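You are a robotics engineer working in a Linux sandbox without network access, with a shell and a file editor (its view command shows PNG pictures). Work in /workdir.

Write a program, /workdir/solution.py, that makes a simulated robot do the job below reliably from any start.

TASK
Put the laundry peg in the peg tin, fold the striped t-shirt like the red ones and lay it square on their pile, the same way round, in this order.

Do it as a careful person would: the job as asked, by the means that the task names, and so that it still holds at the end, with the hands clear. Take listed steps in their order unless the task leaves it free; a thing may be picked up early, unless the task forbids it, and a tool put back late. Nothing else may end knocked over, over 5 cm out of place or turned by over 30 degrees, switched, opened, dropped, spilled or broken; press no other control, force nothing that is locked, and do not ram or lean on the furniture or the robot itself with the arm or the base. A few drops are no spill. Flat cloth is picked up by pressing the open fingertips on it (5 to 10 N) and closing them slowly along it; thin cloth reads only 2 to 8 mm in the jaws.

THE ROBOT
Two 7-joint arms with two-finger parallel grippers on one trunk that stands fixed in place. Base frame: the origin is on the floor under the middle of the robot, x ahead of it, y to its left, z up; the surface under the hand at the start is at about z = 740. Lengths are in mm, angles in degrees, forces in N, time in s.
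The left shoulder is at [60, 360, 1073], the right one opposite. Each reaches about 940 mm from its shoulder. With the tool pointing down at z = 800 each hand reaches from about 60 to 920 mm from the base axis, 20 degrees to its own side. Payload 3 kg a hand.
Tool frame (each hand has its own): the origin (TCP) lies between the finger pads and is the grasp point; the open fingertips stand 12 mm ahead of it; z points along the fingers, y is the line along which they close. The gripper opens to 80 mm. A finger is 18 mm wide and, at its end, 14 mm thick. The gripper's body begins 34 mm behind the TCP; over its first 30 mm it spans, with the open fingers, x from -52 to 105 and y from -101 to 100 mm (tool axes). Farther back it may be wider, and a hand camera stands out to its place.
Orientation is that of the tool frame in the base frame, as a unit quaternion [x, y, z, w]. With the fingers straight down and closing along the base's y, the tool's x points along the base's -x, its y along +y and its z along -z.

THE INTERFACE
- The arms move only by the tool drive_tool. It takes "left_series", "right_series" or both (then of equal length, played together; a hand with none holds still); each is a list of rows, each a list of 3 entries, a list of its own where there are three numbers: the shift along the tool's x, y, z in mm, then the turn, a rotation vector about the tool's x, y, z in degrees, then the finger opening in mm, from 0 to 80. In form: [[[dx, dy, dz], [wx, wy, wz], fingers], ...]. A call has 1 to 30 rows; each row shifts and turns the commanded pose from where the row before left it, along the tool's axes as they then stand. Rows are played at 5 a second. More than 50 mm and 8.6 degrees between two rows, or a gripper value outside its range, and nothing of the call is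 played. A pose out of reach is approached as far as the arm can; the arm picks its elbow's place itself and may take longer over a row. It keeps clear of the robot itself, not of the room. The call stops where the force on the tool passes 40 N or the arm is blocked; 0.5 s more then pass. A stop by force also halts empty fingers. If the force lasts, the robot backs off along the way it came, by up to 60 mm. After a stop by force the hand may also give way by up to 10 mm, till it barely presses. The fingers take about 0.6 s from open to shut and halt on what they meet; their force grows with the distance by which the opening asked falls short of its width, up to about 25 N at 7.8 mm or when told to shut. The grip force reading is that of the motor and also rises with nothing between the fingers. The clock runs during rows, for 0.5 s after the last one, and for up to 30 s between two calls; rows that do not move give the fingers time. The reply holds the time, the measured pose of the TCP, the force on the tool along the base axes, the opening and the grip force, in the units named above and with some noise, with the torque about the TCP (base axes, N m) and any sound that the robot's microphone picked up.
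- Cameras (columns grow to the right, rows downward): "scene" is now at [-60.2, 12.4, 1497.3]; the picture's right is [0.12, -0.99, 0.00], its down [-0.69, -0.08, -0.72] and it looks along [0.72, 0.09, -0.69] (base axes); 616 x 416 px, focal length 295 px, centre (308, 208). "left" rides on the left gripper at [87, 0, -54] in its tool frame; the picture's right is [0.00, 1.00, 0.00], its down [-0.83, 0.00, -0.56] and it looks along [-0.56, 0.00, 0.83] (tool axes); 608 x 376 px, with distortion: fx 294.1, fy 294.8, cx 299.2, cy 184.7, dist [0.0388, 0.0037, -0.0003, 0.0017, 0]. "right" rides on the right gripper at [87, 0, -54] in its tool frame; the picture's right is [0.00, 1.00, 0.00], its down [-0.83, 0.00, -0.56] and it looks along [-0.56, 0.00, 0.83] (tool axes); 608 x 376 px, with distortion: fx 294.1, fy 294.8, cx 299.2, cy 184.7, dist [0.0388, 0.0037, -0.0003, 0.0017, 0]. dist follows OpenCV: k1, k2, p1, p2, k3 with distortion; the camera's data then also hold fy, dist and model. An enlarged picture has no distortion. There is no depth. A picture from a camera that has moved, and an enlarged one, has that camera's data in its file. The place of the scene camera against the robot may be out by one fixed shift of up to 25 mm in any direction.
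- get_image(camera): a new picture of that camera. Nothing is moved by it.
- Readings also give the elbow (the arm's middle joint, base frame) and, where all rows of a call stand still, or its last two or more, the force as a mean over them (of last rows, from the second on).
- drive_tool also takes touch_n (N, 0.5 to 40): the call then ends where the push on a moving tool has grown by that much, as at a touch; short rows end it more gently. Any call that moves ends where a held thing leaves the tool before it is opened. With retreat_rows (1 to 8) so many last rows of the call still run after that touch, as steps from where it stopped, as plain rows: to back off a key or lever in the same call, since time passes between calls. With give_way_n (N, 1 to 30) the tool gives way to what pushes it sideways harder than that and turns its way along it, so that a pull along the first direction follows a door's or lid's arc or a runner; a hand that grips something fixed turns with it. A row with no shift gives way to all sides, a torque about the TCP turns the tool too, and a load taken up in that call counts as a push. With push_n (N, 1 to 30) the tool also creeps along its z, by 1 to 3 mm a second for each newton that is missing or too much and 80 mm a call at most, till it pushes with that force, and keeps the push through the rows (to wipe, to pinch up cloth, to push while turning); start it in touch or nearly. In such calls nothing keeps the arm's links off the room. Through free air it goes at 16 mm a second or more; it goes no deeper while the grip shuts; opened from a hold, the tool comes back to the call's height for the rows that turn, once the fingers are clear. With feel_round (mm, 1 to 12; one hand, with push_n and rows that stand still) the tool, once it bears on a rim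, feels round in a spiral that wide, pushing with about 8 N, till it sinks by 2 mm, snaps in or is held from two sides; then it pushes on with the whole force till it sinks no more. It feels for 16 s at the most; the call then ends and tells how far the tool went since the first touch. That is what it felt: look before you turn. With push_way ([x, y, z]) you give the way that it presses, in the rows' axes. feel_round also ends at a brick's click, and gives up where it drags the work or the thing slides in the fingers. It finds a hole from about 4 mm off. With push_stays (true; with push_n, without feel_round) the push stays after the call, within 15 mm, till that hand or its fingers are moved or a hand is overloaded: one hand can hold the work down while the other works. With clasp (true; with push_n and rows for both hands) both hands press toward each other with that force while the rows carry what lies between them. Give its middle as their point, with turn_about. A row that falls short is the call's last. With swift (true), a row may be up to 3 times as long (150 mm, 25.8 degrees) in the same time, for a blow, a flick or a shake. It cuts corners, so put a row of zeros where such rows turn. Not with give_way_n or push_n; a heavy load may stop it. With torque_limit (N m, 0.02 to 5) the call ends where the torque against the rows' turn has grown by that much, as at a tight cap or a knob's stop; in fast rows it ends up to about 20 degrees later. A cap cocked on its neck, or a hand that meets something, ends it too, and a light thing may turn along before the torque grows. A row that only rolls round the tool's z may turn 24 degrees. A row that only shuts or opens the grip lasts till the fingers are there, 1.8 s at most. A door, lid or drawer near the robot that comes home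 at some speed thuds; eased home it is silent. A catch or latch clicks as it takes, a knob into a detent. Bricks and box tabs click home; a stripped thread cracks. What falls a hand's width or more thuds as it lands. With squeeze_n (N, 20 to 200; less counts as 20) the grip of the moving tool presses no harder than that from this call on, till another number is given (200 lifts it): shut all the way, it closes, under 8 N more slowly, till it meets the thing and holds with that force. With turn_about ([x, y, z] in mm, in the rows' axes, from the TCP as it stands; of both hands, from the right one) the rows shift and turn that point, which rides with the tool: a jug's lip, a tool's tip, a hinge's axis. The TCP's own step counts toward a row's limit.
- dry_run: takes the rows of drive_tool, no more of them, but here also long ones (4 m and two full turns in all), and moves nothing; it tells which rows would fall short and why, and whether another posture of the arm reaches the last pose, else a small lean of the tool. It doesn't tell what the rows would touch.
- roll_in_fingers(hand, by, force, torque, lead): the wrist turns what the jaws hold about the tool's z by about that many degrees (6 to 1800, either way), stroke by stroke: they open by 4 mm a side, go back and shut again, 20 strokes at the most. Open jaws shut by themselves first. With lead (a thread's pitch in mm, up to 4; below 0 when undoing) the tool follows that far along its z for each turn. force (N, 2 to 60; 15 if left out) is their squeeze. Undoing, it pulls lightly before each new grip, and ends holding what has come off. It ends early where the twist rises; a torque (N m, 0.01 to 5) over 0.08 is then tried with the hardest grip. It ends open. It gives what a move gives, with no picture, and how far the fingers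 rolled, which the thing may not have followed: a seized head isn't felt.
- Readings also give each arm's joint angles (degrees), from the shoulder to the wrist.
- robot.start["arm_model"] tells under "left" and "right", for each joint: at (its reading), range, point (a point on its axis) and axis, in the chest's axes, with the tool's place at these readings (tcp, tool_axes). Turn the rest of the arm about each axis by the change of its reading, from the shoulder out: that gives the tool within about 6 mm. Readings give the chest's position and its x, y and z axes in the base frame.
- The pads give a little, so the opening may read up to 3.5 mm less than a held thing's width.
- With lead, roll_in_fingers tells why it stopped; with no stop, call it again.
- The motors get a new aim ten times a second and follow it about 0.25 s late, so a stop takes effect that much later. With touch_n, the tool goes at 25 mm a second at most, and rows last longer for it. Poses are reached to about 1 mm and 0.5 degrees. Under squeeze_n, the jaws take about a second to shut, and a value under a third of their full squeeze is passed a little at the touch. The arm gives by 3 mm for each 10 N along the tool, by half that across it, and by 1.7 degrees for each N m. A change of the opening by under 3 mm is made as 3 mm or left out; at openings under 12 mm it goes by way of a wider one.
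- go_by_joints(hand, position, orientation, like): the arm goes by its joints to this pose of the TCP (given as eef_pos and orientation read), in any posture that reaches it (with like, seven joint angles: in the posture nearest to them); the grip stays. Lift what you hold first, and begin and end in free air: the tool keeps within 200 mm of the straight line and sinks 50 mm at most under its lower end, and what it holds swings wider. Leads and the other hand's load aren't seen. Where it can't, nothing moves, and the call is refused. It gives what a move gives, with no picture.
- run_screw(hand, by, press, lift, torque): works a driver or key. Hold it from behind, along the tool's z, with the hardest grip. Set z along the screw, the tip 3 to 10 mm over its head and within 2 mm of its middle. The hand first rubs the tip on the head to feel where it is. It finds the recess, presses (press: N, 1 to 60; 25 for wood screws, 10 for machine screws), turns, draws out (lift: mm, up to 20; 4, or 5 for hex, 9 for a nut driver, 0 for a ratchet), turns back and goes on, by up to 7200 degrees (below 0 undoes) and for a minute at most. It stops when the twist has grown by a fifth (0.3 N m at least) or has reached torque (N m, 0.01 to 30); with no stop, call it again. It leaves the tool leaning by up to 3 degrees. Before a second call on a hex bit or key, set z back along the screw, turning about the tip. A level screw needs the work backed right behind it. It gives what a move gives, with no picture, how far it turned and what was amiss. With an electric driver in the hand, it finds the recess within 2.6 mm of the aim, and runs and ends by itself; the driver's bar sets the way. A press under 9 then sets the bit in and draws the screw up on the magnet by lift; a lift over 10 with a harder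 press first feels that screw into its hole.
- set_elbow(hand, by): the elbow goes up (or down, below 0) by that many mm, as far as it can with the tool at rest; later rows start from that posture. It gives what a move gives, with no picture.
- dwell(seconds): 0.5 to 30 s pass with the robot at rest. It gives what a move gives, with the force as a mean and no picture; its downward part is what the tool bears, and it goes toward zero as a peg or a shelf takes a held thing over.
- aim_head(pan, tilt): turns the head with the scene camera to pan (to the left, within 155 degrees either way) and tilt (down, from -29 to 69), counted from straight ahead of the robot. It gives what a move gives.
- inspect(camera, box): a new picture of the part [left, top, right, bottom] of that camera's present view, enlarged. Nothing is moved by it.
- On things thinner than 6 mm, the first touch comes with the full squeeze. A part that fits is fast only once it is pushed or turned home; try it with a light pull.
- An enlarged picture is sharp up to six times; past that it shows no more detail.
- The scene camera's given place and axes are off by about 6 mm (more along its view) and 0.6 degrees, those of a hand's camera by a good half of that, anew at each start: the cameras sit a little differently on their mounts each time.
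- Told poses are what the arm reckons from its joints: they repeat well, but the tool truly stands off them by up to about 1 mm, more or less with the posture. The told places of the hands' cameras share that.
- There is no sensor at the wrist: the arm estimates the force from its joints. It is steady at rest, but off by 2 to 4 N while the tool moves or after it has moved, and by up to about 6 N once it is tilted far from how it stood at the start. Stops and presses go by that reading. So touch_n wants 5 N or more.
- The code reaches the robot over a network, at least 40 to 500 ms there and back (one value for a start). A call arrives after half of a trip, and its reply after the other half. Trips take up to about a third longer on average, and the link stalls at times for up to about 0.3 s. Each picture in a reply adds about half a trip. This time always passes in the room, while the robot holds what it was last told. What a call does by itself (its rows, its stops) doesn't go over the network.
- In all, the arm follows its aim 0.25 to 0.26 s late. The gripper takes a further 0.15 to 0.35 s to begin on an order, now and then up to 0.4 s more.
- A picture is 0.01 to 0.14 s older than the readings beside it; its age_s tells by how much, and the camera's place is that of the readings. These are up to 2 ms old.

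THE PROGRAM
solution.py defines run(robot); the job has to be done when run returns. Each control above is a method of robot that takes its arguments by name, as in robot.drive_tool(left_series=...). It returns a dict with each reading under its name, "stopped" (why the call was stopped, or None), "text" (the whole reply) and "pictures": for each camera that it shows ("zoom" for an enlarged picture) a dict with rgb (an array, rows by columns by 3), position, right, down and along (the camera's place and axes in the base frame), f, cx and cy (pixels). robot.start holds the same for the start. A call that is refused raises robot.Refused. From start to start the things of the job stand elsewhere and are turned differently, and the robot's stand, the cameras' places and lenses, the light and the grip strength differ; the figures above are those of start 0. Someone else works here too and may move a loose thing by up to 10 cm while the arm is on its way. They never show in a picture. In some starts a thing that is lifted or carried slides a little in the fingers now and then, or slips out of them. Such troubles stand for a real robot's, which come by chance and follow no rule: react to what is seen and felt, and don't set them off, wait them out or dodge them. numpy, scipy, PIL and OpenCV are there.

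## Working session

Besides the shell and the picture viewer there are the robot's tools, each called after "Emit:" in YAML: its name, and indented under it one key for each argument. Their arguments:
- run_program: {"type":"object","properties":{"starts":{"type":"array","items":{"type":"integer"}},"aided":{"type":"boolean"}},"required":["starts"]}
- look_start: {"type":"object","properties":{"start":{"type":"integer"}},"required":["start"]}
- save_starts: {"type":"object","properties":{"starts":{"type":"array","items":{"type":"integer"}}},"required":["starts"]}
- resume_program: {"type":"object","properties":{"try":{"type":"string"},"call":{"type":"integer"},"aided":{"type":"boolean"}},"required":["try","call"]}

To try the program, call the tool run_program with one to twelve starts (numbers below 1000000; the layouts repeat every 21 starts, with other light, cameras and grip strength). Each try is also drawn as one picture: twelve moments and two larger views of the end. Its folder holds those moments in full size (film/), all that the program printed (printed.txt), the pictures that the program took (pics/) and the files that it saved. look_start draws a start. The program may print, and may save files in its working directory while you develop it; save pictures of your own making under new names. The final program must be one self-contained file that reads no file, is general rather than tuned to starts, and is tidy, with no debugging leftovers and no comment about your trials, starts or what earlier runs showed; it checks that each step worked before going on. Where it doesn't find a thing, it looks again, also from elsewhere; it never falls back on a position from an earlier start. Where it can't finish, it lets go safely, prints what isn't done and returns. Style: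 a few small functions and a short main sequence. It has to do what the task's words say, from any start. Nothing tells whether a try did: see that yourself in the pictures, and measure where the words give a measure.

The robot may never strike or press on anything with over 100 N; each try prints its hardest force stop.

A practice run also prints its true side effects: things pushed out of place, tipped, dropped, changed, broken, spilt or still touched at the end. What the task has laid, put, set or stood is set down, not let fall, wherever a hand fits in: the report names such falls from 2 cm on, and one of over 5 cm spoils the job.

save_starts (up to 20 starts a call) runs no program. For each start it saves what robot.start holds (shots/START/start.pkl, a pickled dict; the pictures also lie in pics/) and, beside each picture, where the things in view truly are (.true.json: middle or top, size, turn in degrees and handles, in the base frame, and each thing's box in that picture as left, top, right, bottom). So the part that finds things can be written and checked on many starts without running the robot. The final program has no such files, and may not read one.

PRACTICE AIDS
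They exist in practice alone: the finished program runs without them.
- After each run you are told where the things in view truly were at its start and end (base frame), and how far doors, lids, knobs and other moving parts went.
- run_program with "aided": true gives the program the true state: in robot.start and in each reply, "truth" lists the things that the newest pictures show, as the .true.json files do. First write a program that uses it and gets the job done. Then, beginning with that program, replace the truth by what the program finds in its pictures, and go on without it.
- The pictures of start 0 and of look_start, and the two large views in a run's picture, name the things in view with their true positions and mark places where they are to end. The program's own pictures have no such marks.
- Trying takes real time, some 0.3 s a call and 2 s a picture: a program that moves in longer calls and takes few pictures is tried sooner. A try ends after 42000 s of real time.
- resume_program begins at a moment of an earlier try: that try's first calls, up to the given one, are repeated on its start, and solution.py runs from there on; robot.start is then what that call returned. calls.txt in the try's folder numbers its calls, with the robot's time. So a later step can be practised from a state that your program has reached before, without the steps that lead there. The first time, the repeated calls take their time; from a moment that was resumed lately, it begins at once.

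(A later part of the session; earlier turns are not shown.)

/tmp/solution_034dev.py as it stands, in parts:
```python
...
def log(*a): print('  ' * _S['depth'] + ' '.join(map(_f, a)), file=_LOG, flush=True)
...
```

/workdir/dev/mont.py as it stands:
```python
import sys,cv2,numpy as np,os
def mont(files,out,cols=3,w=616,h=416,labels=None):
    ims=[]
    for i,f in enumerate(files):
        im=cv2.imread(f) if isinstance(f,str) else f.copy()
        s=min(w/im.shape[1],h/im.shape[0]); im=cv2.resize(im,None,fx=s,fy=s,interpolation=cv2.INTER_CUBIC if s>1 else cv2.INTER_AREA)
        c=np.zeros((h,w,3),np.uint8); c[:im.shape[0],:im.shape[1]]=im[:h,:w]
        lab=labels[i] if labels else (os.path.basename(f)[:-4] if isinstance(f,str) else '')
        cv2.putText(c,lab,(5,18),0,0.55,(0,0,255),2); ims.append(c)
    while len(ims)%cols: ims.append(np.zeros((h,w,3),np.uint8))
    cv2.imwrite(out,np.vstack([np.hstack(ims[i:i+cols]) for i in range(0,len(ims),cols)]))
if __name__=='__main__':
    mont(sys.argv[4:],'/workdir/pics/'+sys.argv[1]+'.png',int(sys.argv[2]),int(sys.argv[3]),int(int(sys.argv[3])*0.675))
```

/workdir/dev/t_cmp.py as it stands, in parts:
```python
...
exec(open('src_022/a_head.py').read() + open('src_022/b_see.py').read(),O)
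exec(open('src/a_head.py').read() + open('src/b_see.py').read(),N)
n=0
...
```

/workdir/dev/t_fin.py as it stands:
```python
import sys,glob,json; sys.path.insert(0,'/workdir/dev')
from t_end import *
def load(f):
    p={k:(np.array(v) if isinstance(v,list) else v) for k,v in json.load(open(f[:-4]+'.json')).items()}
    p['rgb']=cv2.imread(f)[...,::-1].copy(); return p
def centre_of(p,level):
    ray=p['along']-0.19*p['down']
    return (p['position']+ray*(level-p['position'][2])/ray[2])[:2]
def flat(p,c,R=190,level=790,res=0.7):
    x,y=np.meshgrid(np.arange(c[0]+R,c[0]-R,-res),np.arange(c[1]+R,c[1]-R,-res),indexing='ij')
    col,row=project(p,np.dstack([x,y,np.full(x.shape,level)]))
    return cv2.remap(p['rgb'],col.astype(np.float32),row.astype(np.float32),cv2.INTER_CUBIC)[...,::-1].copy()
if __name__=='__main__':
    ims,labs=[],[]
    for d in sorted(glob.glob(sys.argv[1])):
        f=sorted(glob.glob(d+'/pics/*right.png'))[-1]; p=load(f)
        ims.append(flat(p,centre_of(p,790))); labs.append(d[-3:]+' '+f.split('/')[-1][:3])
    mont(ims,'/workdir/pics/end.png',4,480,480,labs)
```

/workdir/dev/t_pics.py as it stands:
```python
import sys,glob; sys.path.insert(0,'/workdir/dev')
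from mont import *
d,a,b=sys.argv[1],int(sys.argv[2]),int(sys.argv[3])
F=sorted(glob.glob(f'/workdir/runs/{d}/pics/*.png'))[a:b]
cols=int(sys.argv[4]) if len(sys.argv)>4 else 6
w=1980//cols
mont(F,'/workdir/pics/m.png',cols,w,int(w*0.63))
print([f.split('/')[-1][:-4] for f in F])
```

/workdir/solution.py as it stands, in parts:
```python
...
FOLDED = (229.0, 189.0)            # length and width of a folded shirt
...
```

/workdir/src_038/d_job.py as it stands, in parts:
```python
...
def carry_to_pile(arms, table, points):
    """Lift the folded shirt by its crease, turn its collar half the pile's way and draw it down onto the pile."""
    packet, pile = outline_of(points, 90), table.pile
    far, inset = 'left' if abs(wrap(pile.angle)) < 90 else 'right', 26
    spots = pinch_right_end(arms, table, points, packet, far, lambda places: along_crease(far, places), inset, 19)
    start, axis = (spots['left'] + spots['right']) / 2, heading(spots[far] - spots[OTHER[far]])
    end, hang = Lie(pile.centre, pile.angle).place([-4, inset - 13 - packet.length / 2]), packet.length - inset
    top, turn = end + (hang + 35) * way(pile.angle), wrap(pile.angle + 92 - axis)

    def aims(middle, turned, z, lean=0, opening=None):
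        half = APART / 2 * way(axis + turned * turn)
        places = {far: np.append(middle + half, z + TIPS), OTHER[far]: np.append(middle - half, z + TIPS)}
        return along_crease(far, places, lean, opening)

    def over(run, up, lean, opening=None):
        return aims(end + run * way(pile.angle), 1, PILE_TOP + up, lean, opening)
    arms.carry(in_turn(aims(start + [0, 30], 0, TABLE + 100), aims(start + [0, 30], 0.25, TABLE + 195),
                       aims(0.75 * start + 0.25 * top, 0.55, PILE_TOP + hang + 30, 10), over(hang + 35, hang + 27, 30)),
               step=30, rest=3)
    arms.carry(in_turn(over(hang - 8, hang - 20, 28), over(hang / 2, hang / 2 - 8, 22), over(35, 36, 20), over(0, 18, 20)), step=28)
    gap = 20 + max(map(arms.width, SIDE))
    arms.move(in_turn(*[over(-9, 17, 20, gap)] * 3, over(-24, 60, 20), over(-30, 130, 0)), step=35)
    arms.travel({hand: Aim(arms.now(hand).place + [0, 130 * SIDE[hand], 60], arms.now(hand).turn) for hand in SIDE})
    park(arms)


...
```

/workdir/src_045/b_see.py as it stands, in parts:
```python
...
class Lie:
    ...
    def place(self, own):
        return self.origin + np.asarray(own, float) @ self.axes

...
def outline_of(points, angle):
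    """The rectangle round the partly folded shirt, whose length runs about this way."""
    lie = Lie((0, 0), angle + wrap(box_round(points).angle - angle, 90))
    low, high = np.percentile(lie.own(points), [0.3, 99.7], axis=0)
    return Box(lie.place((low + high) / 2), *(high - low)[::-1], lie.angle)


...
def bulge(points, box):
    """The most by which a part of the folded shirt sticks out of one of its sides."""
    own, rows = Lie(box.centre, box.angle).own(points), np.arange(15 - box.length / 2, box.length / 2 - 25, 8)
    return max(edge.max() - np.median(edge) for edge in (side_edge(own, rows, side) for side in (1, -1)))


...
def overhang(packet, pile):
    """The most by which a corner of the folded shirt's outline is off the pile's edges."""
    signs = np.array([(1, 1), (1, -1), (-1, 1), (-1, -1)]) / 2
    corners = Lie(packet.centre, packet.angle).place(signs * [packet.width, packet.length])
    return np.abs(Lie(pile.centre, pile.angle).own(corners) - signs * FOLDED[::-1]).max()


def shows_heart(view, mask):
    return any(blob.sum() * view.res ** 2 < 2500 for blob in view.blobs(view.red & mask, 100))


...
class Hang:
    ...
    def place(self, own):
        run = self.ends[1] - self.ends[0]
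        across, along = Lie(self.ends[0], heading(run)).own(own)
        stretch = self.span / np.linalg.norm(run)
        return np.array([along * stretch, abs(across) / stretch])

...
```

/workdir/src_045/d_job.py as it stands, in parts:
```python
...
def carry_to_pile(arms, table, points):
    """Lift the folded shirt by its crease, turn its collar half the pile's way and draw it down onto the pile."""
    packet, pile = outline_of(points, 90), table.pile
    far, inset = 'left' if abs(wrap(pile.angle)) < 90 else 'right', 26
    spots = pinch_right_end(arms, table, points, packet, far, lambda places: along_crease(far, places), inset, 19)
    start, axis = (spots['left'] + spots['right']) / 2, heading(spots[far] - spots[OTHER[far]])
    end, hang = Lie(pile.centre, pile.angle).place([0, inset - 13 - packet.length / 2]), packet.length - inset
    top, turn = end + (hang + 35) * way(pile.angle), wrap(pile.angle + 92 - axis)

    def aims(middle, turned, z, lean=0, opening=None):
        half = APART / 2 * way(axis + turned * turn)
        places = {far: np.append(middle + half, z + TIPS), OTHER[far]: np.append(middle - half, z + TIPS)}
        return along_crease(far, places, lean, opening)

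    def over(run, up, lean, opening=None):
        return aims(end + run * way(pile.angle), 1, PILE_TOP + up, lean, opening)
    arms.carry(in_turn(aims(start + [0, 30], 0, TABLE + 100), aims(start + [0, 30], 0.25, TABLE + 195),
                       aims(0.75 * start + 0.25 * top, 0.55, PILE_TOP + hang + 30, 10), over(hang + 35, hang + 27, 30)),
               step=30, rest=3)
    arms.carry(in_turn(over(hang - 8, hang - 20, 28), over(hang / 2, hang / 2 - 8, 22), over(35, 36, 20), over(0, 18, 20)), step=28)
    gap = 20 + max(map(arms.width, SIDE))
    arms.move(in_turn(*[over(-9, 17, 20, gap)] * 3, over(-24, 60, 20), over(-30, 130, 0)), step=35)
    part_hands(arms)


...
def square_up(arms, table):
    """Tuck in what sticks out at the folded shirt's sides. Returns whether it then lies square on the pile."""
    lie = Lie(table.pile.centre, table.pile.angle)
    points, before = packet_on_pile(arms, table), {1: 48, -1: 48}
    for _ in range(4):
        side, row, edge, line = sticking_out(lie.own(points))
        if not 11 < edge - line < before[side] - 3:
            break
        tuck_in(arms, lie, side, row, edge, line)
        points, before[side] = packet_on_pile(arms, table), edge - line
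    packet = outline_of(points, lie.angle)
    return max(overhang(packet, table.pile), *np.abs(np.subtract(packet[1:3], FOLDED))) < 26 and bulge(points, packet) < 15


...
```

View /workdir/pics/m.png

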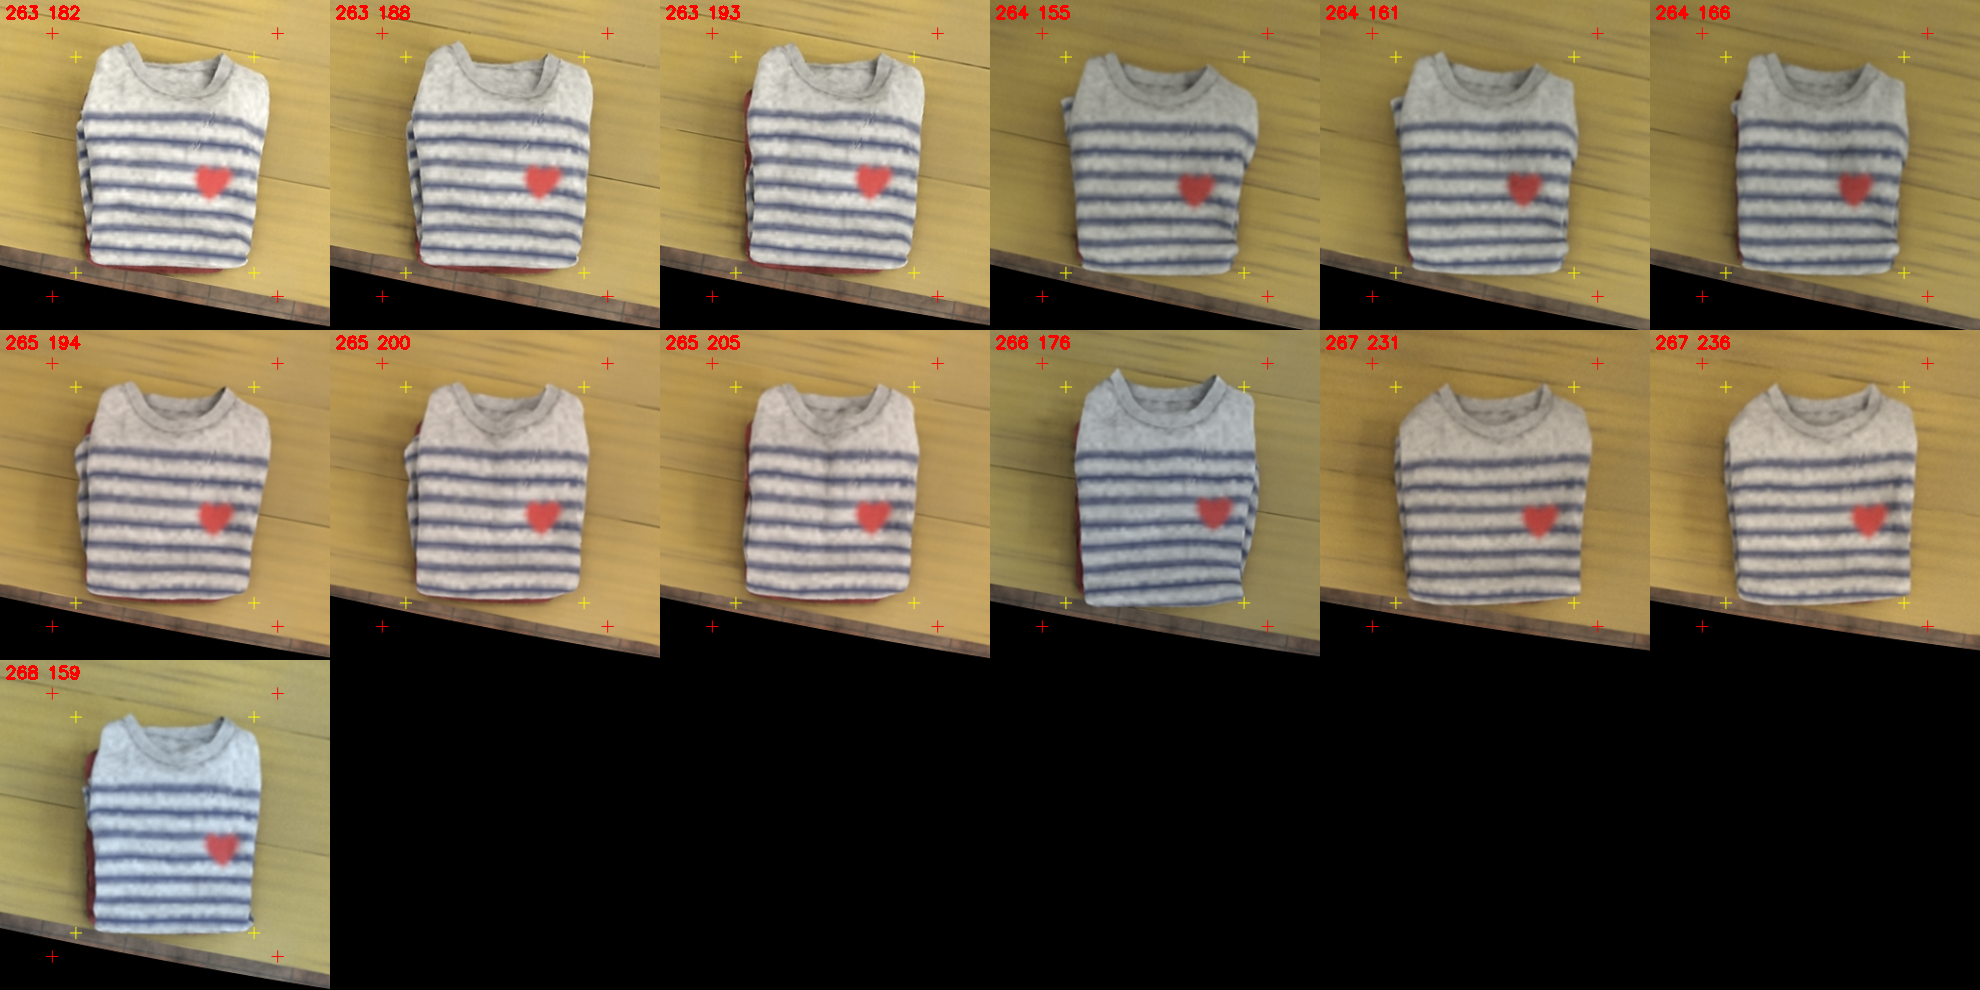

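View /workdir/pics/end.png

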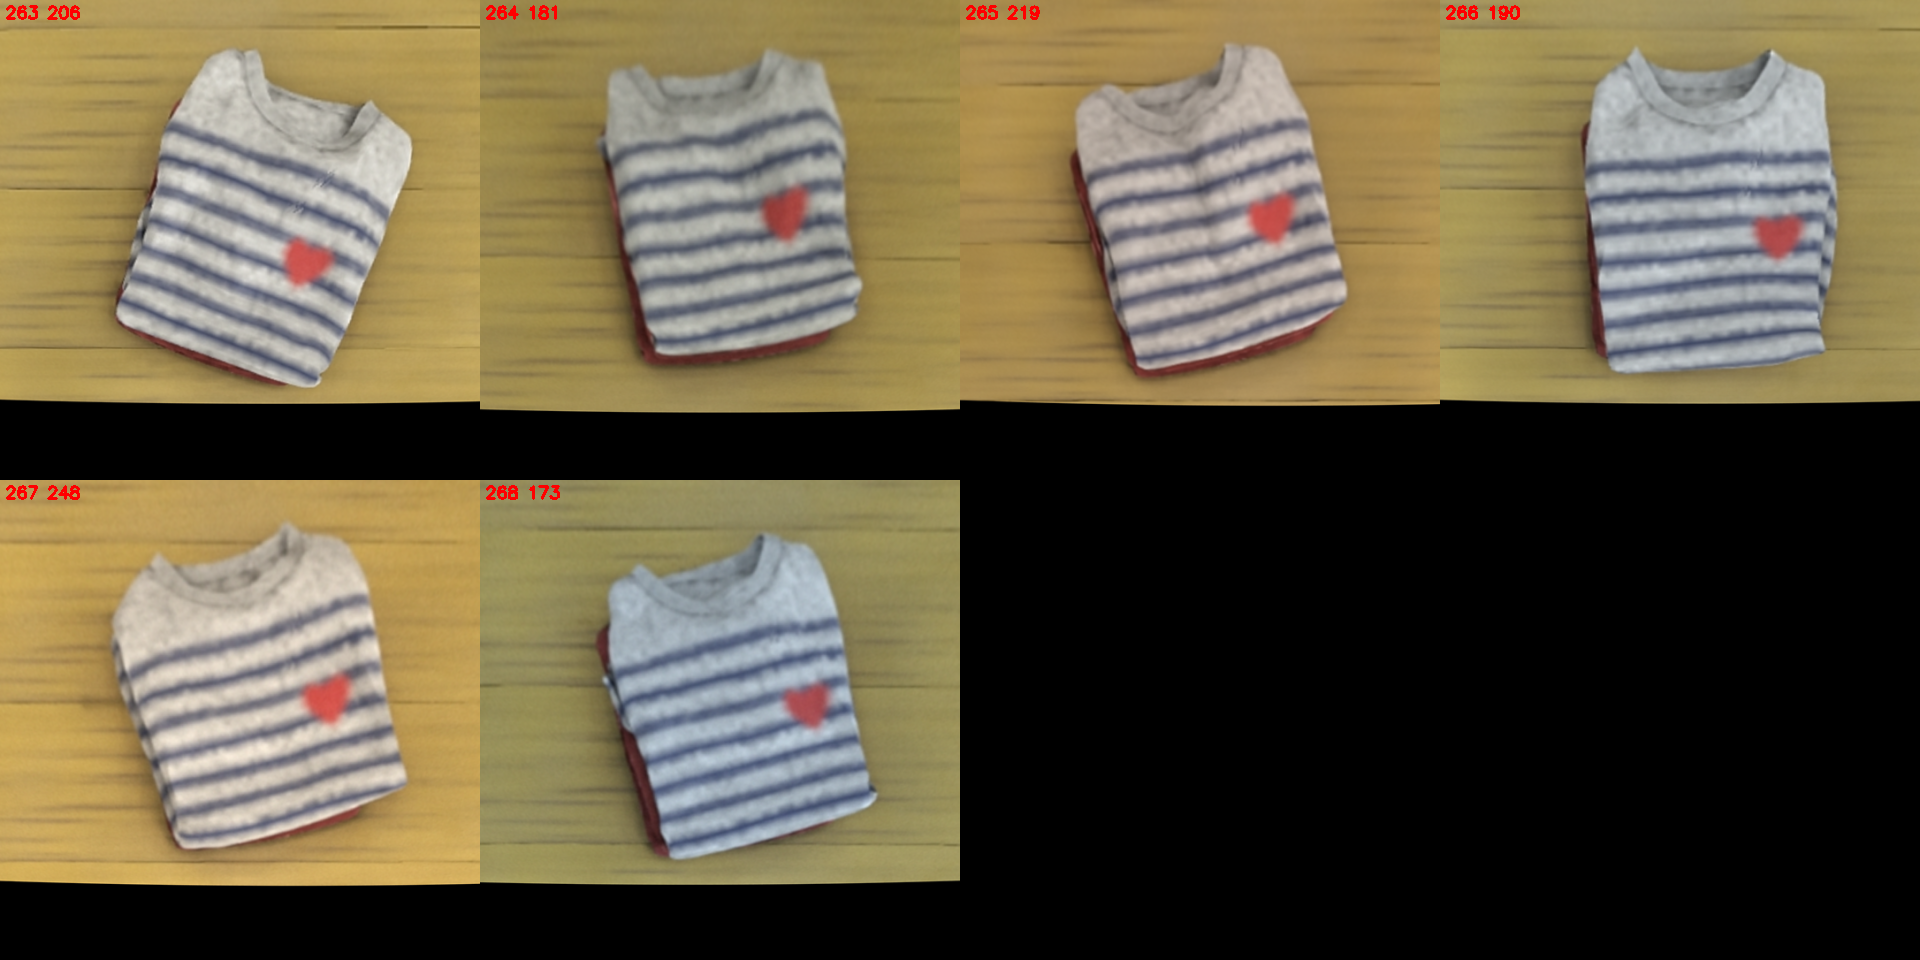

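```bash
cd /workdir; python3 - <<'E'
def sub(f,a,b):
    s=open(f).read(); assert s.count(a)==1,(f,a,s.count(a)); open(f,'w').write(s.replace(a,b))
B,D='src/b_see.py','src/d_job.py'
sub(B,'''def shows_heart(view, mask):''','''def lies_within(points, pile, off, out):
    """Whether the folded shirt is less than off from the pile's edges and size, with nothing sticking out as far as out."""
    packet = outline_of(points, pile.angle)
    return max(overhang(packet, pile), *np.abs(np.subtract(packet[1:3], FOLDED))) < off and bulge(points, packet) < out


def shows_heart(view, mask):''')
sub(D,"        if not 11 < edge - line < before[side] - 3:","        if lies_within(points, table.pile, 16, 10) or not 11 < edge - line < before[side] - 3:")
sub(D,'''    packet = outline_of(points, lie.angle)
    return max(overhang(packet, table.pile), *np.abs(np.subtract(packet[1:3], FOLDED))) < 26 and bulge(points, packet) < 15
''','''    return lies_within(points, table.pile, 26, 15)
''')
sub(D,"place([0, inset","place([-4, inset")
E
dev/build.sh dev/x.py; for n in 2000 2005 2008; do python3 dev/fake.py $n 2>&1 | tail -3 | head -1 | cut -c1-200; done
dev/build.sh final; rm -rf src_046; cp -r src src_046; diff runs/045_start263/solution.py solution.py; grep -nE 'open\(|pickle|truth|imwrite|log\(' solution.py
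```

```text
JOB DONE at 285.3 [ 782. -529.  229.  189.   33.]
JOB DONE at 279.8 [ 782. -431.  229.  189.  -28.]
JOB DONE at 296.2 [ 816. -329.  229.  189.  -28.]
338a339,344
> def lies_within(points, pile, off, out):
>     """Whether the folded shirt is less than off from the pile's edges and size, with nothing sticking out as far as out."""
>     packet = outline_of(points, pile.angle)
>     return max(overhang(packet, pile), *np.abs(np.subtract(packet[1:3], FOLDED))) < off and bulge(points, packet) < out
> 
> 
1229c1235
<     end, hang = Lie(pile.centre, pile.angle).place([0, inset - 13 - packet.length / 2]), packet.length - inset
---
>     end, hang = Lie(pile.centre, pile.angle).place([-4, inset - 13 - packet.length / 2]), packet.length - inset
1289c1295
<         if not 11 < edge - line < before[side] - 3:
---
>         if lies_within(points, table.pile, 16, 10) or not 11 < edge - line < before[side] - 3:
1293,1294c1299
<     packet = outline_of(points, lie.angle)
<     return max(overhang(packet, table.pile), *np.abs(np.subtract(packet[1:3], FOLDED))) < 26 and bulge(points, packet) < 15
---
>     return lies_within(points, table.pile, 26, 15)
108:        bright = np.log(blur(self.rgb, 1.2 / res) + 4)
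```

Emit:
run_program:
  starts: [257,258,260,269,271,273]

```text
start 257: the program ran to its end; ended at 459 s after 196 calls; force stops 0; side effects: none; picture: runs/046_start257/film.png
truly, at the start (base frame, mm): laundry peg middle [833.0, -294.0, 748.0], turned 168.0 degrees; tin top [790.0, 200.0, 744.0], turned 0.0 degrees; striped t-shirt middle [782.0, -70.0, 762.0], its own corners (two of the hem, then the upper outer ends) [[728.0, -84.0, 743.0], [787.0, -65.0, 742.0], [804.0, -136.0, 741.0], [758.0, 51.0, 742.0]], the middle of its top edge [833.0, -43.0, 742.0], 22% lying open; folded red t-shirt middle [788.0, -536.0, 771.0], turned -81.0 degrees; folded red t-shirt middle [788.0, -527.0, 750.0], turned -83.0 degrees; peg tin middle [790.0, 200.0, 757.0], turned 0.0 degrees
truly, at the end (base frame, mm): laundry peg middle [784.0, 203.0, 752.0], turned -180.0 degrees; tin top [790.0, 200.0, 744.0], turned 0.0 degrees; striped t-shirt middle [773.0, -543.0, 799.0], its own corners (two of the hem, then the upper outer ends) [[834.0, -458.0, 797.0], [849.0, -586.0, 785.0], [793.0, -518.0, 818.0], [809.0, -479.0, 798.0]], the middle of its top edge [891.0, -527.0, 783.0], 26% lying open

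start 258: the program ran to its end; ended at 329 s after 157 calls; force stops 0; side effects: none; picture: runs/046_start258/film.png
truly, at the start (base frame, mm): laundry peg middle [717.0, -52.0, 748.0], turned 0.0 degrees; tin top [790.0, 400.0, 744.0], turned 0.0 degrees; striped t-shirt middle [731.0, 33.0, 763.0], its own corners (two of the hem, then the upper outer ends) [[673.0, 31.0, 742.0], [737.0, 36.0, 742.0], [735.0, -38.0, 751.0], [736.0, 156.0, 741.0]], the middle of its top edge [787.0, 46.0, 742.0], 22% lying open; folded red t-shirt middle [754.0, -358.0, 771.0], turned -104.0 degrees; folded red t-shirt middle [752.0, -356.0, 750.0], turned -107.0 degrees; peg tin middle [790.0, 400.0, 757.0], turned 0.0 degrees
truly, at the end (base frame, mm): laundry peg middle [785.0, 399.0, 752.0], turned 180.0 degrees; tin top [790.0, 400.0, 744.0], turned 0.0 degrees; striped t-shirt middle [746.0, -349.0, 793.0], its own corners (two of the hem, then the upper outer ends) [[832.0, -265.0, 765.0], [774.0, -440.0, 796.0], [794.0, -328.0, 798.0], [826.0, -268.0, 778.0]], the middle of its top edge [869.0, -384.0, 782.0], 31% lying open

start 260: the program ran to its end; ended at 322 s after 142 calls; force stops 0; side effects: none; picture: runs/046_start260/film.png
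truly, at the start (base frame, mm): laundry peg middle [830.0, -319.0, 748.0], turned -166.0 degrees; tin top [740.0, 150.0, 744.0], turned 0.0 degrees; striped t-shirt middle [753.0, -155.0, 762.0], its own corners (two of the hem, then the upper outer ends) [[704.0, -182.0, 743.0], [756.0, -149.0, 742.0], [790.0, -214.0, 741.0], [699.0, -44.0, 742.0]], the middle of its top edge [795.0, -116.0, 742.0], 22% lying open; peg tin middle [740.0, 150.0, 757.0], turned 0.0 degrees
truly, at the end (base frame, mm): laundry peg middle [737.0, 151.0, 752.0], turned -179.0 degrees; tin top [740.0, 150.0, 744.0], turned 0.0 degrees; striped t-shirt middle [756.0, -610.0, 798.0], its own corners (two of the hem, then the upper outer ends) [[790.0, -538.0, 785.0], [855.0, -647.0, 792.0], [774.0, -622.0, 803.0], [762.0, -555.0, 803.0]], the middle of its top edge [859.0, -542.0, 781.0], 28% lying open

start 269: the program ran to its end; ended at 406 s after 182 calls; force stops 0; side effects: none; picture: runs/046_start269/film.png
truly, at the start (base frame, mm): laundry peg middle [765.0, -309.0, 748.0], turned 48.0 degrees; tin top [740.0, 250.0, 744.0], turned 0.0 degrees; striped t-shirt middle [777.0, -112.0, 762.0], its own corners (two of the hem, then the upper outer ends) [[726.0, -133.0, 743.0], [782.0, -106.0, 742.0], [807.0, -175.0, 741.0], [738.0, 5.0, 742.0]], the middle of its top edge [825.0, -79.0, 742.0], 22% lying open; peg tin middle [740.0, 250.0, 757.0], turned 0.0 degrees
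truly, at the end (base frame, mm): laundry peg middle [737.0, 249.0, 752.0], turned 180.0 degrees; tin top [740.0, 250.0, 744.0], turned 0.0 degrees; striped t-shirt middle [773.0, -516.0, 797.0], its own corners (two of the hem, then the upper outer ends) [[880.0, -455.0, 774.0], [800.0, -578.0, 787.0], [829.0, -552.0, 806.0], [860.0, -484.0, 800.0]], the middle of its top edge [871.0, -582.0, 773.0], 29% lying open
peg: it slipped out of the fingers

start 271: the program ran to its end; ended at 39 s after 32 calls; force stops 0; side effects: none; picture: runs/046_start271/film.png
truly, at the start (base frame, mm): laundry peg middle [657.0, -74.0, 748.0], turned 5.0 degrees; tin top [740.0, 400.0, 744.0], turned 0.0 degrees; striped t-shirt middle [781.0, 112.0, 762.0], its own corners (two of the hem, then the upper outer ends) [[728.0, 96.0, 743.0], [786.0, 117.0, 742.0], [804.0, 45.0, 741.0], [755.0, 232.0, 742.0]], the middle of its top edge [832.0, 139.0, 742.0], 22% lying open; folded red t-shirt middle [712.0, -268.0, 771.0], turned -89.0 degrees; folded red t-shirt middle [711.0, -265.0, 750.0], turned -92.0 degrees; peg tin middle [740.0, 400.0, 757.0], turned 0.0 degrees
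truly, at the end (base frame, mm): laundry peg middle [734.0, 401.0, 752.0], turned 0.0 degrees; tin top [740.0, 400.0, 744.0], turned 0.0 degrees; striped t-shirt middle [781.0, 112.0, 762.0], its own corners (two of the hem, then the upper outer ends) [[728.0, 96.0, 743.0], [786.0, 117.0, 742.0], [804.0, 45.0, 741.0], [755.0, 232.0, 742.0]], the middle of its top edge [832.0, 139.0, 742.0], 22% lying open
shirt: the table is not in view
Not done: the table is not in view

start 273: the program ran to its end; ended at 733 s after 342 calls; force stops 0; side effects: none; picture: runs/046_start273/film.png
truly, at the start (base frame, mm): laundry peg middle [622.0, -131.0, 748.0], turned -34.0 degrees; tin top [740.0, 400.0, 744.0], turned 0.0 degrees; striped t-shirt middle [801.0, 102.0, 762.0], its own corners (two of the hem, then the upper outer ends) [[752.0, 74.0, 743.0], [804.0, 108.0, 742.0], [839.0, 43.0, 741.0], [747.0, 213.0, 742.0]], the middle of its top edge [843.0, 141.0, 742.0], 22% lying open; peg tin middle [740.0, 400.0, 757.0], turned 0.0 degrees; folded red t-shirt middle [763.0, -340.0, 771.0], turned -64.0 degrees; folded red t-shirt middle [760.0, -340.0, 750.0], turned -67.0 degrees
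truly, at the end (base frame, mm): laundry peg middle [734.0, 400.0, 752.0], turned 0.0 degrees; tin top [740.0, 400.0, 744.0], turned 0.0 degrees; striped t-shirt middle [769.0, -347.0, 795.0], its own corners (two of the hem, then the upper outer ends) [[763.0, -260.0, 783.0], [848.0, -393.0, 784.0], [831.0, -304.0, 798.0], [808.0, -262.0, 789.0]], the middle of its top edge [886.0, -288.0, 774.0], 32% lying open
shirt: the sides are not folded neatly
```

```bash
cd /workdir; cmp solution.py runs/046_start257/solution.py && echo same; python3 dev/t_place.py 'runs/046_*'; cp pics/m.png pics/place046.png; python3 dev/t_fin.py 'runs/046_*'; python3 dev/t_pics.py 046_start271 0 20 5; tail -8 runs/046_start271/calls.txt
```

```text
same
257 216 centre [ 3. -6.] size 223 187 turn -5 over 17 bulge 11 L 81.0 91.0 R 97.0 103.0 v -117.0 113.0
257 222 centre [ 4. -5.] size 222 182 turn 2 over 11 bulge 5 L 81.0 92.0 R 91.0 97.0 v -117.0 113.0
258 170 centre [-13.  -1.] size 239 202 turn -4 over 28 bulge 18 L 103.0 119.0 R 87.0 94.0 v -120.0 126.0
258 176 centre [-7. -1.] size 239 197 turn -4 over 20 bulge 14 L 100.0 109.0 R 91.0 98.0 v -121.0 125.0
260 158 centre [8. 4.] size 224 204 turn 0 over 17 bulge 25 L 88.0 97.0 R 89.0 116.0 v -109.0 121.0
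260 164 centre [-3.  5.] size 224 179 turn 2 over 12 bulge 7 L 88.0 97.0 R 85.0 88.0 v -109.0 123.0
269 194 centre [-6.  6.] size 230 201 turn -4 over 21 bulge 10 L 95.0 108.0 R 91.0 97.0 v -110.0 129.0
269 199 centre [8. 1.] size 231 198 turn -8 over 27 bulge 12 L 79.0 90.0 R 104.0 111.0 v -121.0 128.0
269 205 centre [7. 2.] size 235 191 turn -4 over 17 bulge 12 L 79.0 89.0 R 102.0 106.0 v -120.0 128.0
273 233 centre [-9.  3.] size 243 221 turn -2 over 28 bulge 10 L 114.0 125.0 R 101.0 105.0 v -121.0 129.0
273 239 centre [-2.  2.] size 242 218 turn -3 over 22 bulge 6 L 108.0 115.0 R 105.0 111.0 v -123.0 129.0
273 244 centre [-1.  1.] size 242 219 turn -3 over 22 bulge 5 L 106.0 115.0 R 107.0 111.0 v -123.0 129.0
273 246 centre [-1.  1.] size 242 218 turn -3 over 21 bulge 5 L 106.0 113.0 R 107.0 112.0 v -123.0 129.0
273 371 centre [-3.  4.] size 239 205 turn 2 over 15 bulge 12 L 98.0 113.0 R 95.0 104.0 v -118.0 129.0
273 376 centre [-0.  3.] size 238 200 turn 3 over 13 bulge 11 L 96.0 107.0 R 95.0 104.0 v -118.0 129.0
['000_left', '000_right', '000_scene', '003_scene', '004_zoom', '006_left', '008_zoom', '011_left', '013_left', '020_left', '022_left', '028_left', '030_right', '035_right']
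25 30.4 s drive_tool
26 30.6 s get_image
27 31.9 s drive_tool
28 33.4 s drive_tool
29 35.1 s drive_tool
30 35.2 s get_image
31 37.2 s drive_tool
32 39.0 s go_by_joints
```

View /workdir/pics/m.png

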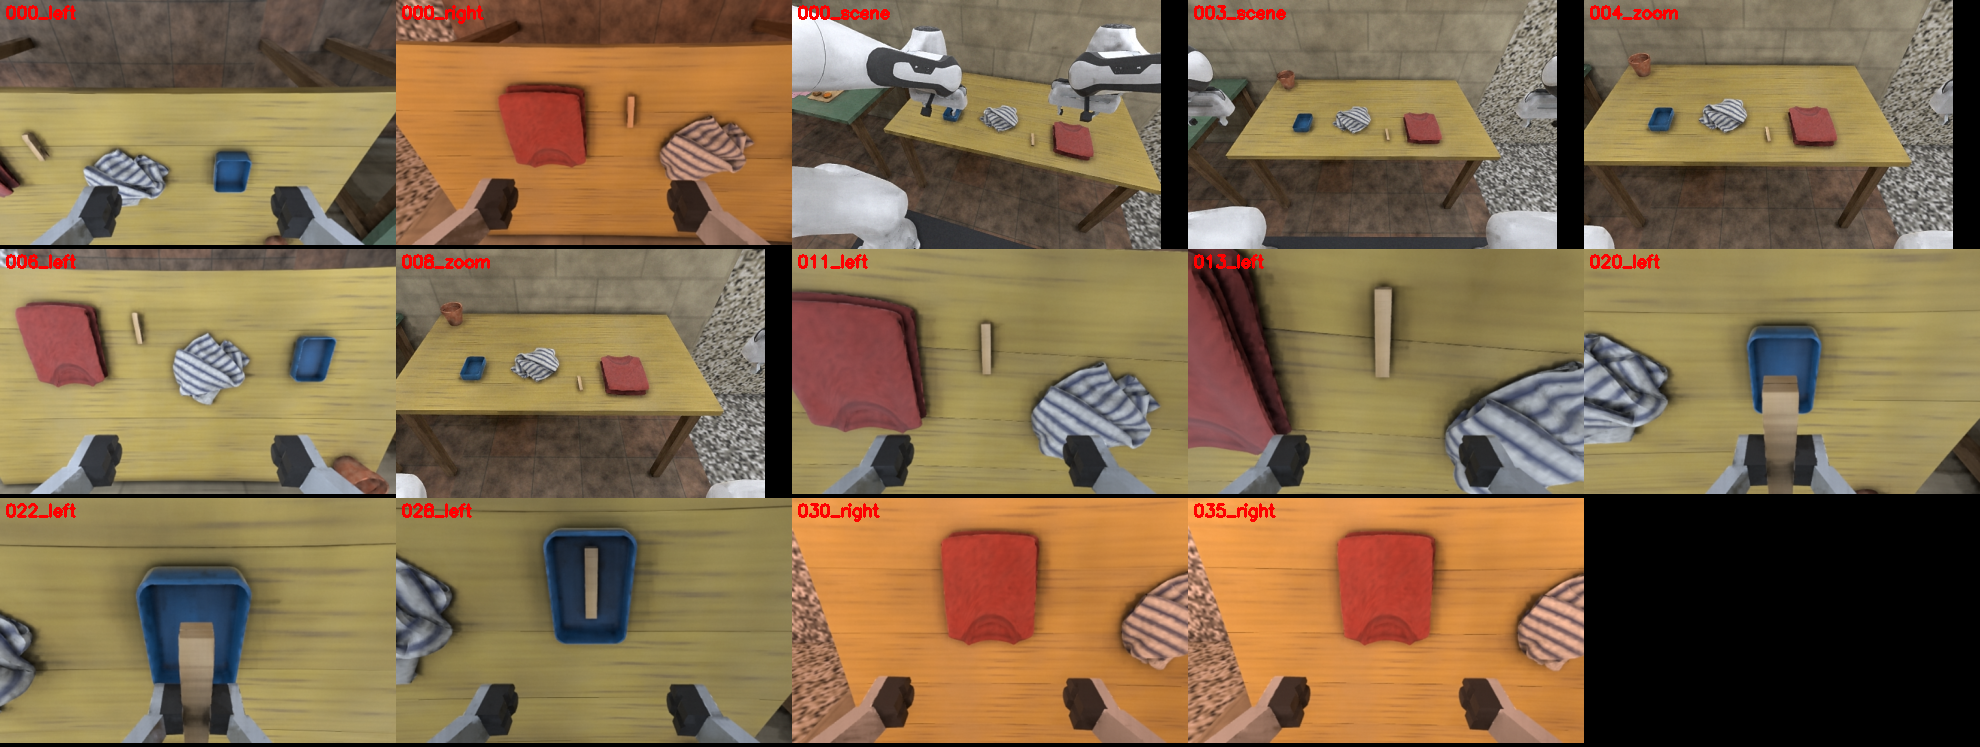

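View /workdir/pics/place046.png

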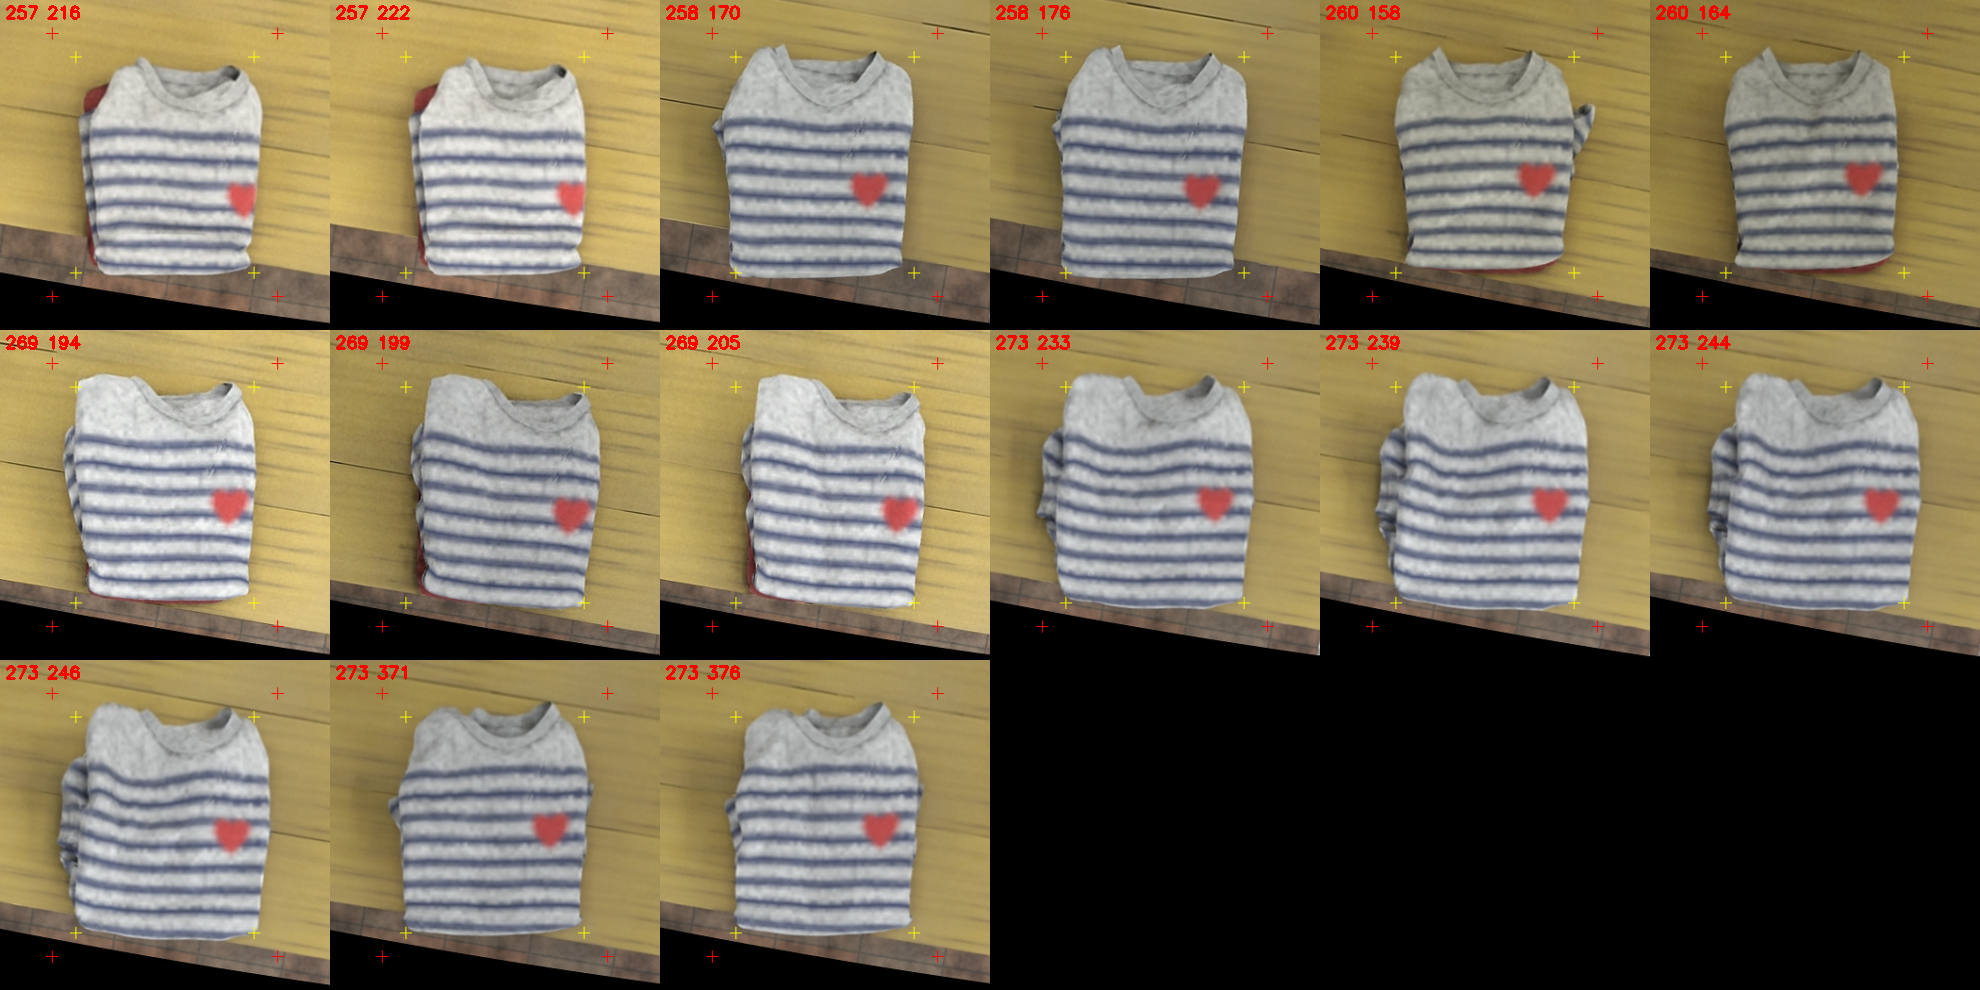

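View /workdir/pics/end.png

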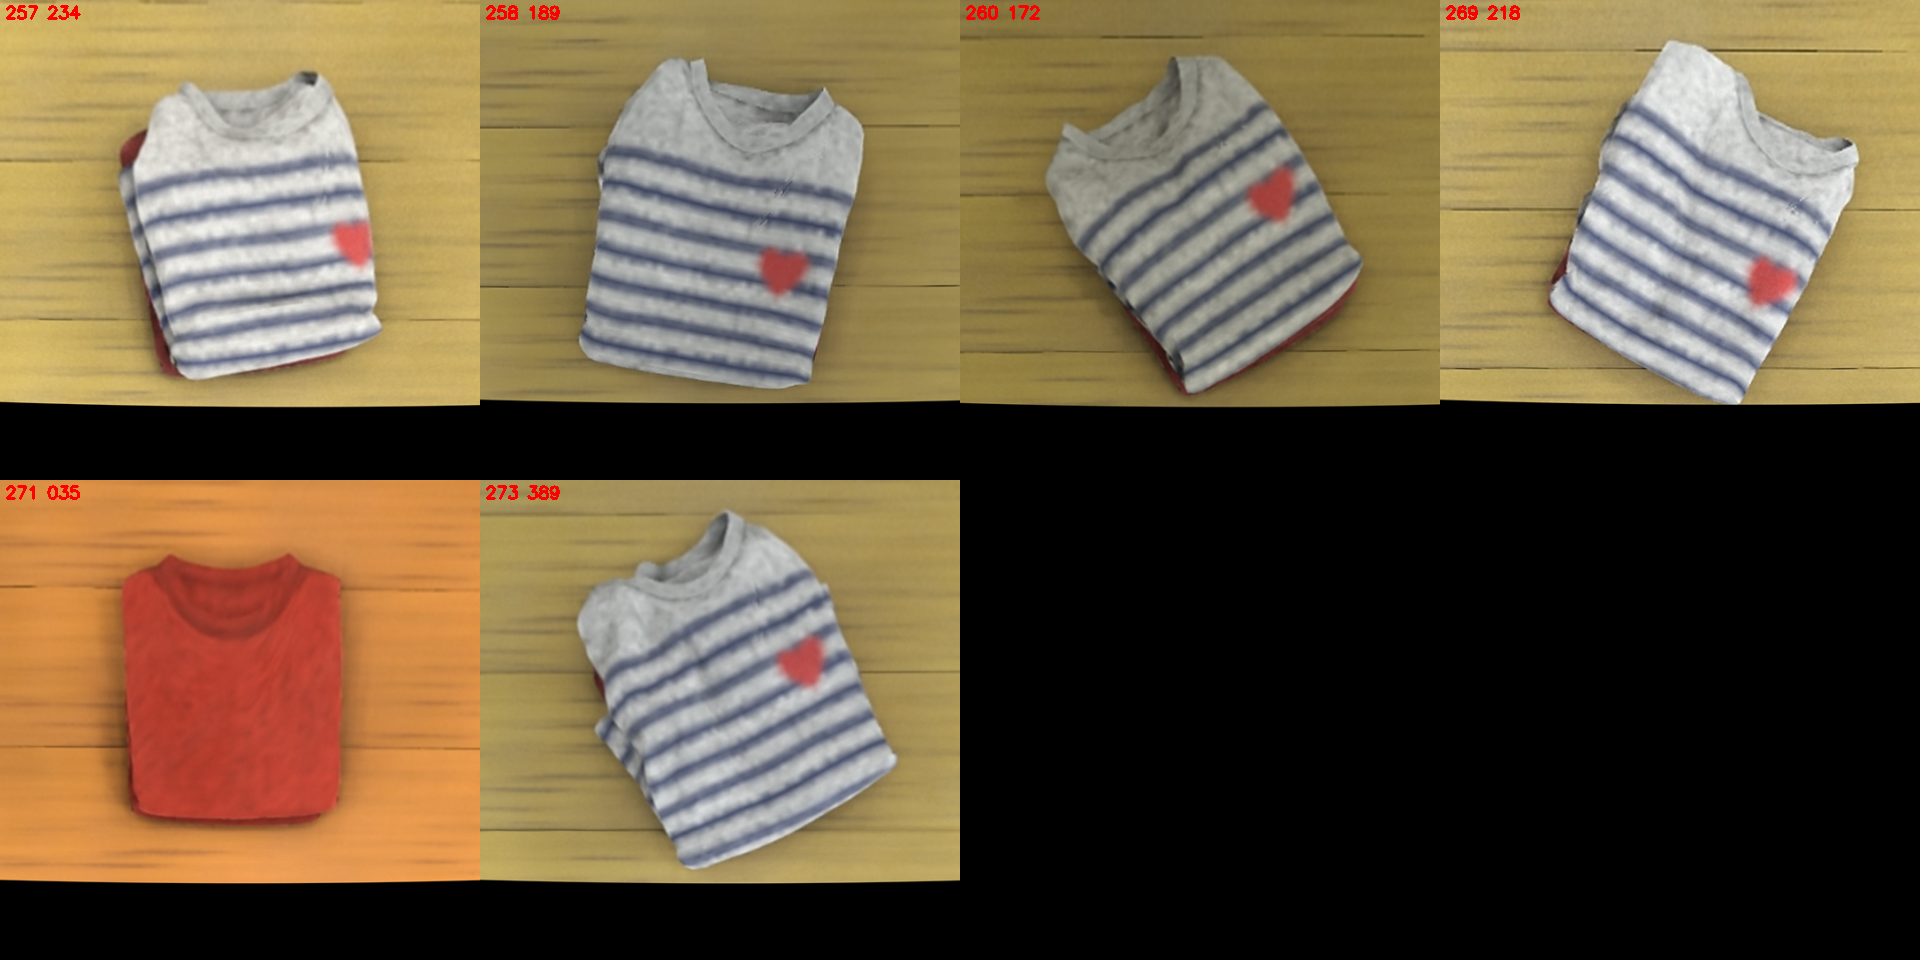

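```bash
cd /workdir; cat > dev/t_cast.py <<'E'
import sys,glob,cv2,numpy as np,os
rows=[]
for d in sorted(glob.glob('shots/*')+glob.glob('runs/*start*')):
    for cam in ('left','right','scene'):
        f=f'{d}/pics/000_{cam}.png'
        if not os.path.exists(f): continue
        im=cv2.imread(f)[...,::-1]; b=np.log(cv2.GaussianBlur(im.astype(np.float32),(0,0),1)+4)
        r,bl=b[...,0]-b[...,1],b[...,2]-b[...,1]
        w=bl<np.percentile(bl,4)+0.15
        rows.append((np.median(r[w]),np.median(bl[w]),np.median(im[...,0][w]),(im[...,0][w]>248).mean(),d.split('/')[-1].split('start')[-1],cam))
rows=list({(r[4],r[5]):r for r in rows}.values()); print(len(rows))
A=np.array([r[:4] for r in rows]); print(np.percentile(A,[0,1,5,50,95,99,100],axis=0).round(2))
for k in (0,1):
    s=sorted(rows,key=lambda r:r[k])
    for r in s[:4]+s[-6:]: print(np.round(r[:4],2),r[4:])
    print()
E
python3 dev/t_cast.py; cat dev/t_end.py | head -8
```

```text
411
[[ 0.000e+00 -7.000e-01  1.100e+02  0.000e+00]
 [ 5.000e-02 -6.300e-01  1.264e+02  0.000e+00]
 [ 8.000e-02 -6.000e-01  1.360e+02  0.000e+00]
 [ 1.400e-01 -5.200e-01  1.680e+02  0.000e+00]
 [ 1.900e-01 -4.500e-01  2.015e+02  0.000e+00]
 [ 2.300e-01 -4.100e-01  2.236e+02  3.000e-02]
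 [ 4.100e-01 -3.800e-01  2.540e+02  7.300e-01]]
[  0.    -0.4  254.     0.73] ('101', 'scene')
[ 2.00e-02 -4.00e-01  1.67e+02  0.00e+00] ('14', 'right')
[ 3.00e-02 -4.40e-01  1.39e+02  0.00e+00] ('86', 'left')
[ 4.00e-02 -4.80e-01  1.69e+02  0.00e+00] ('13', 'left')
[  0.23  -0.51 190.     0.  ] ('88', 'left')
[  0.23  -0.64 173.     0.  ] ('222', 'scene')
[  0.24  -0.63 153.     0.  ] ('100', 'left')
[  0.25  -0.56 176.     0.  ] ('72', 'right')
[  0.25  -0.63 189.     0.  ] ('267', 'scene')
[  0.41  -0.7  185.     0.  ] ('271', 'right')

[  0.41  -0.7  185.     0.  ] ('271', 'right')
[  0.19  -0.68 177.     0.  ] ('2015', 'left')
[  0.23  -0.64 173.     0.  ] ('222', 'scene')
[  0.19  -0.64 170.     0.  ] ('210', 'left')
[ 9.00e-02 -4.10e-01  1.75e+02  0.00e+00] ('2016', 'scene')
[ 8.00e-02 -4.10e-01  2.38e+02  2.60e-01] ('2016', 'left')
[ 2.00e-02 -4.00e-01  1.67e+02  0.00e+00] ('14', 'right')
[  0.    -0.4  254.     0.73] ('101', 'scene')
[ 9.00e-02 -3.90e-01  1.44e+02  0.00e+00] ('12', 'left')
[ 5.00e-02 -3.80e-01  1.33e+02  0.00e+00] ('12', 'scene')

import sys,glob,pickle,numpy as np,cv2
sys.path.insert(0,'/workdir/dev'); from mont import mont
G={}; exec(''.join(open(f'/workdir/src/{n}.py').read() for n in ('a_head','b_see','c_move','d_job')),G); globals().update(G)
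def end(f, level=800, R=160, res=0.8):
    pic,a,k,truth=pickle.load(open(f,'rb'))
    reds=sorted([t for t in truth or [] if t['name'].startswith('folded')],key=lambda t:-t['centre'][2])
    if reds: c,ang=np.array(reds[0]['centre'][:2]),wrap(reds[0]['yaw']+90,180)
    else: c,ang=(np.array(a[0])+a[1])/2,0
```

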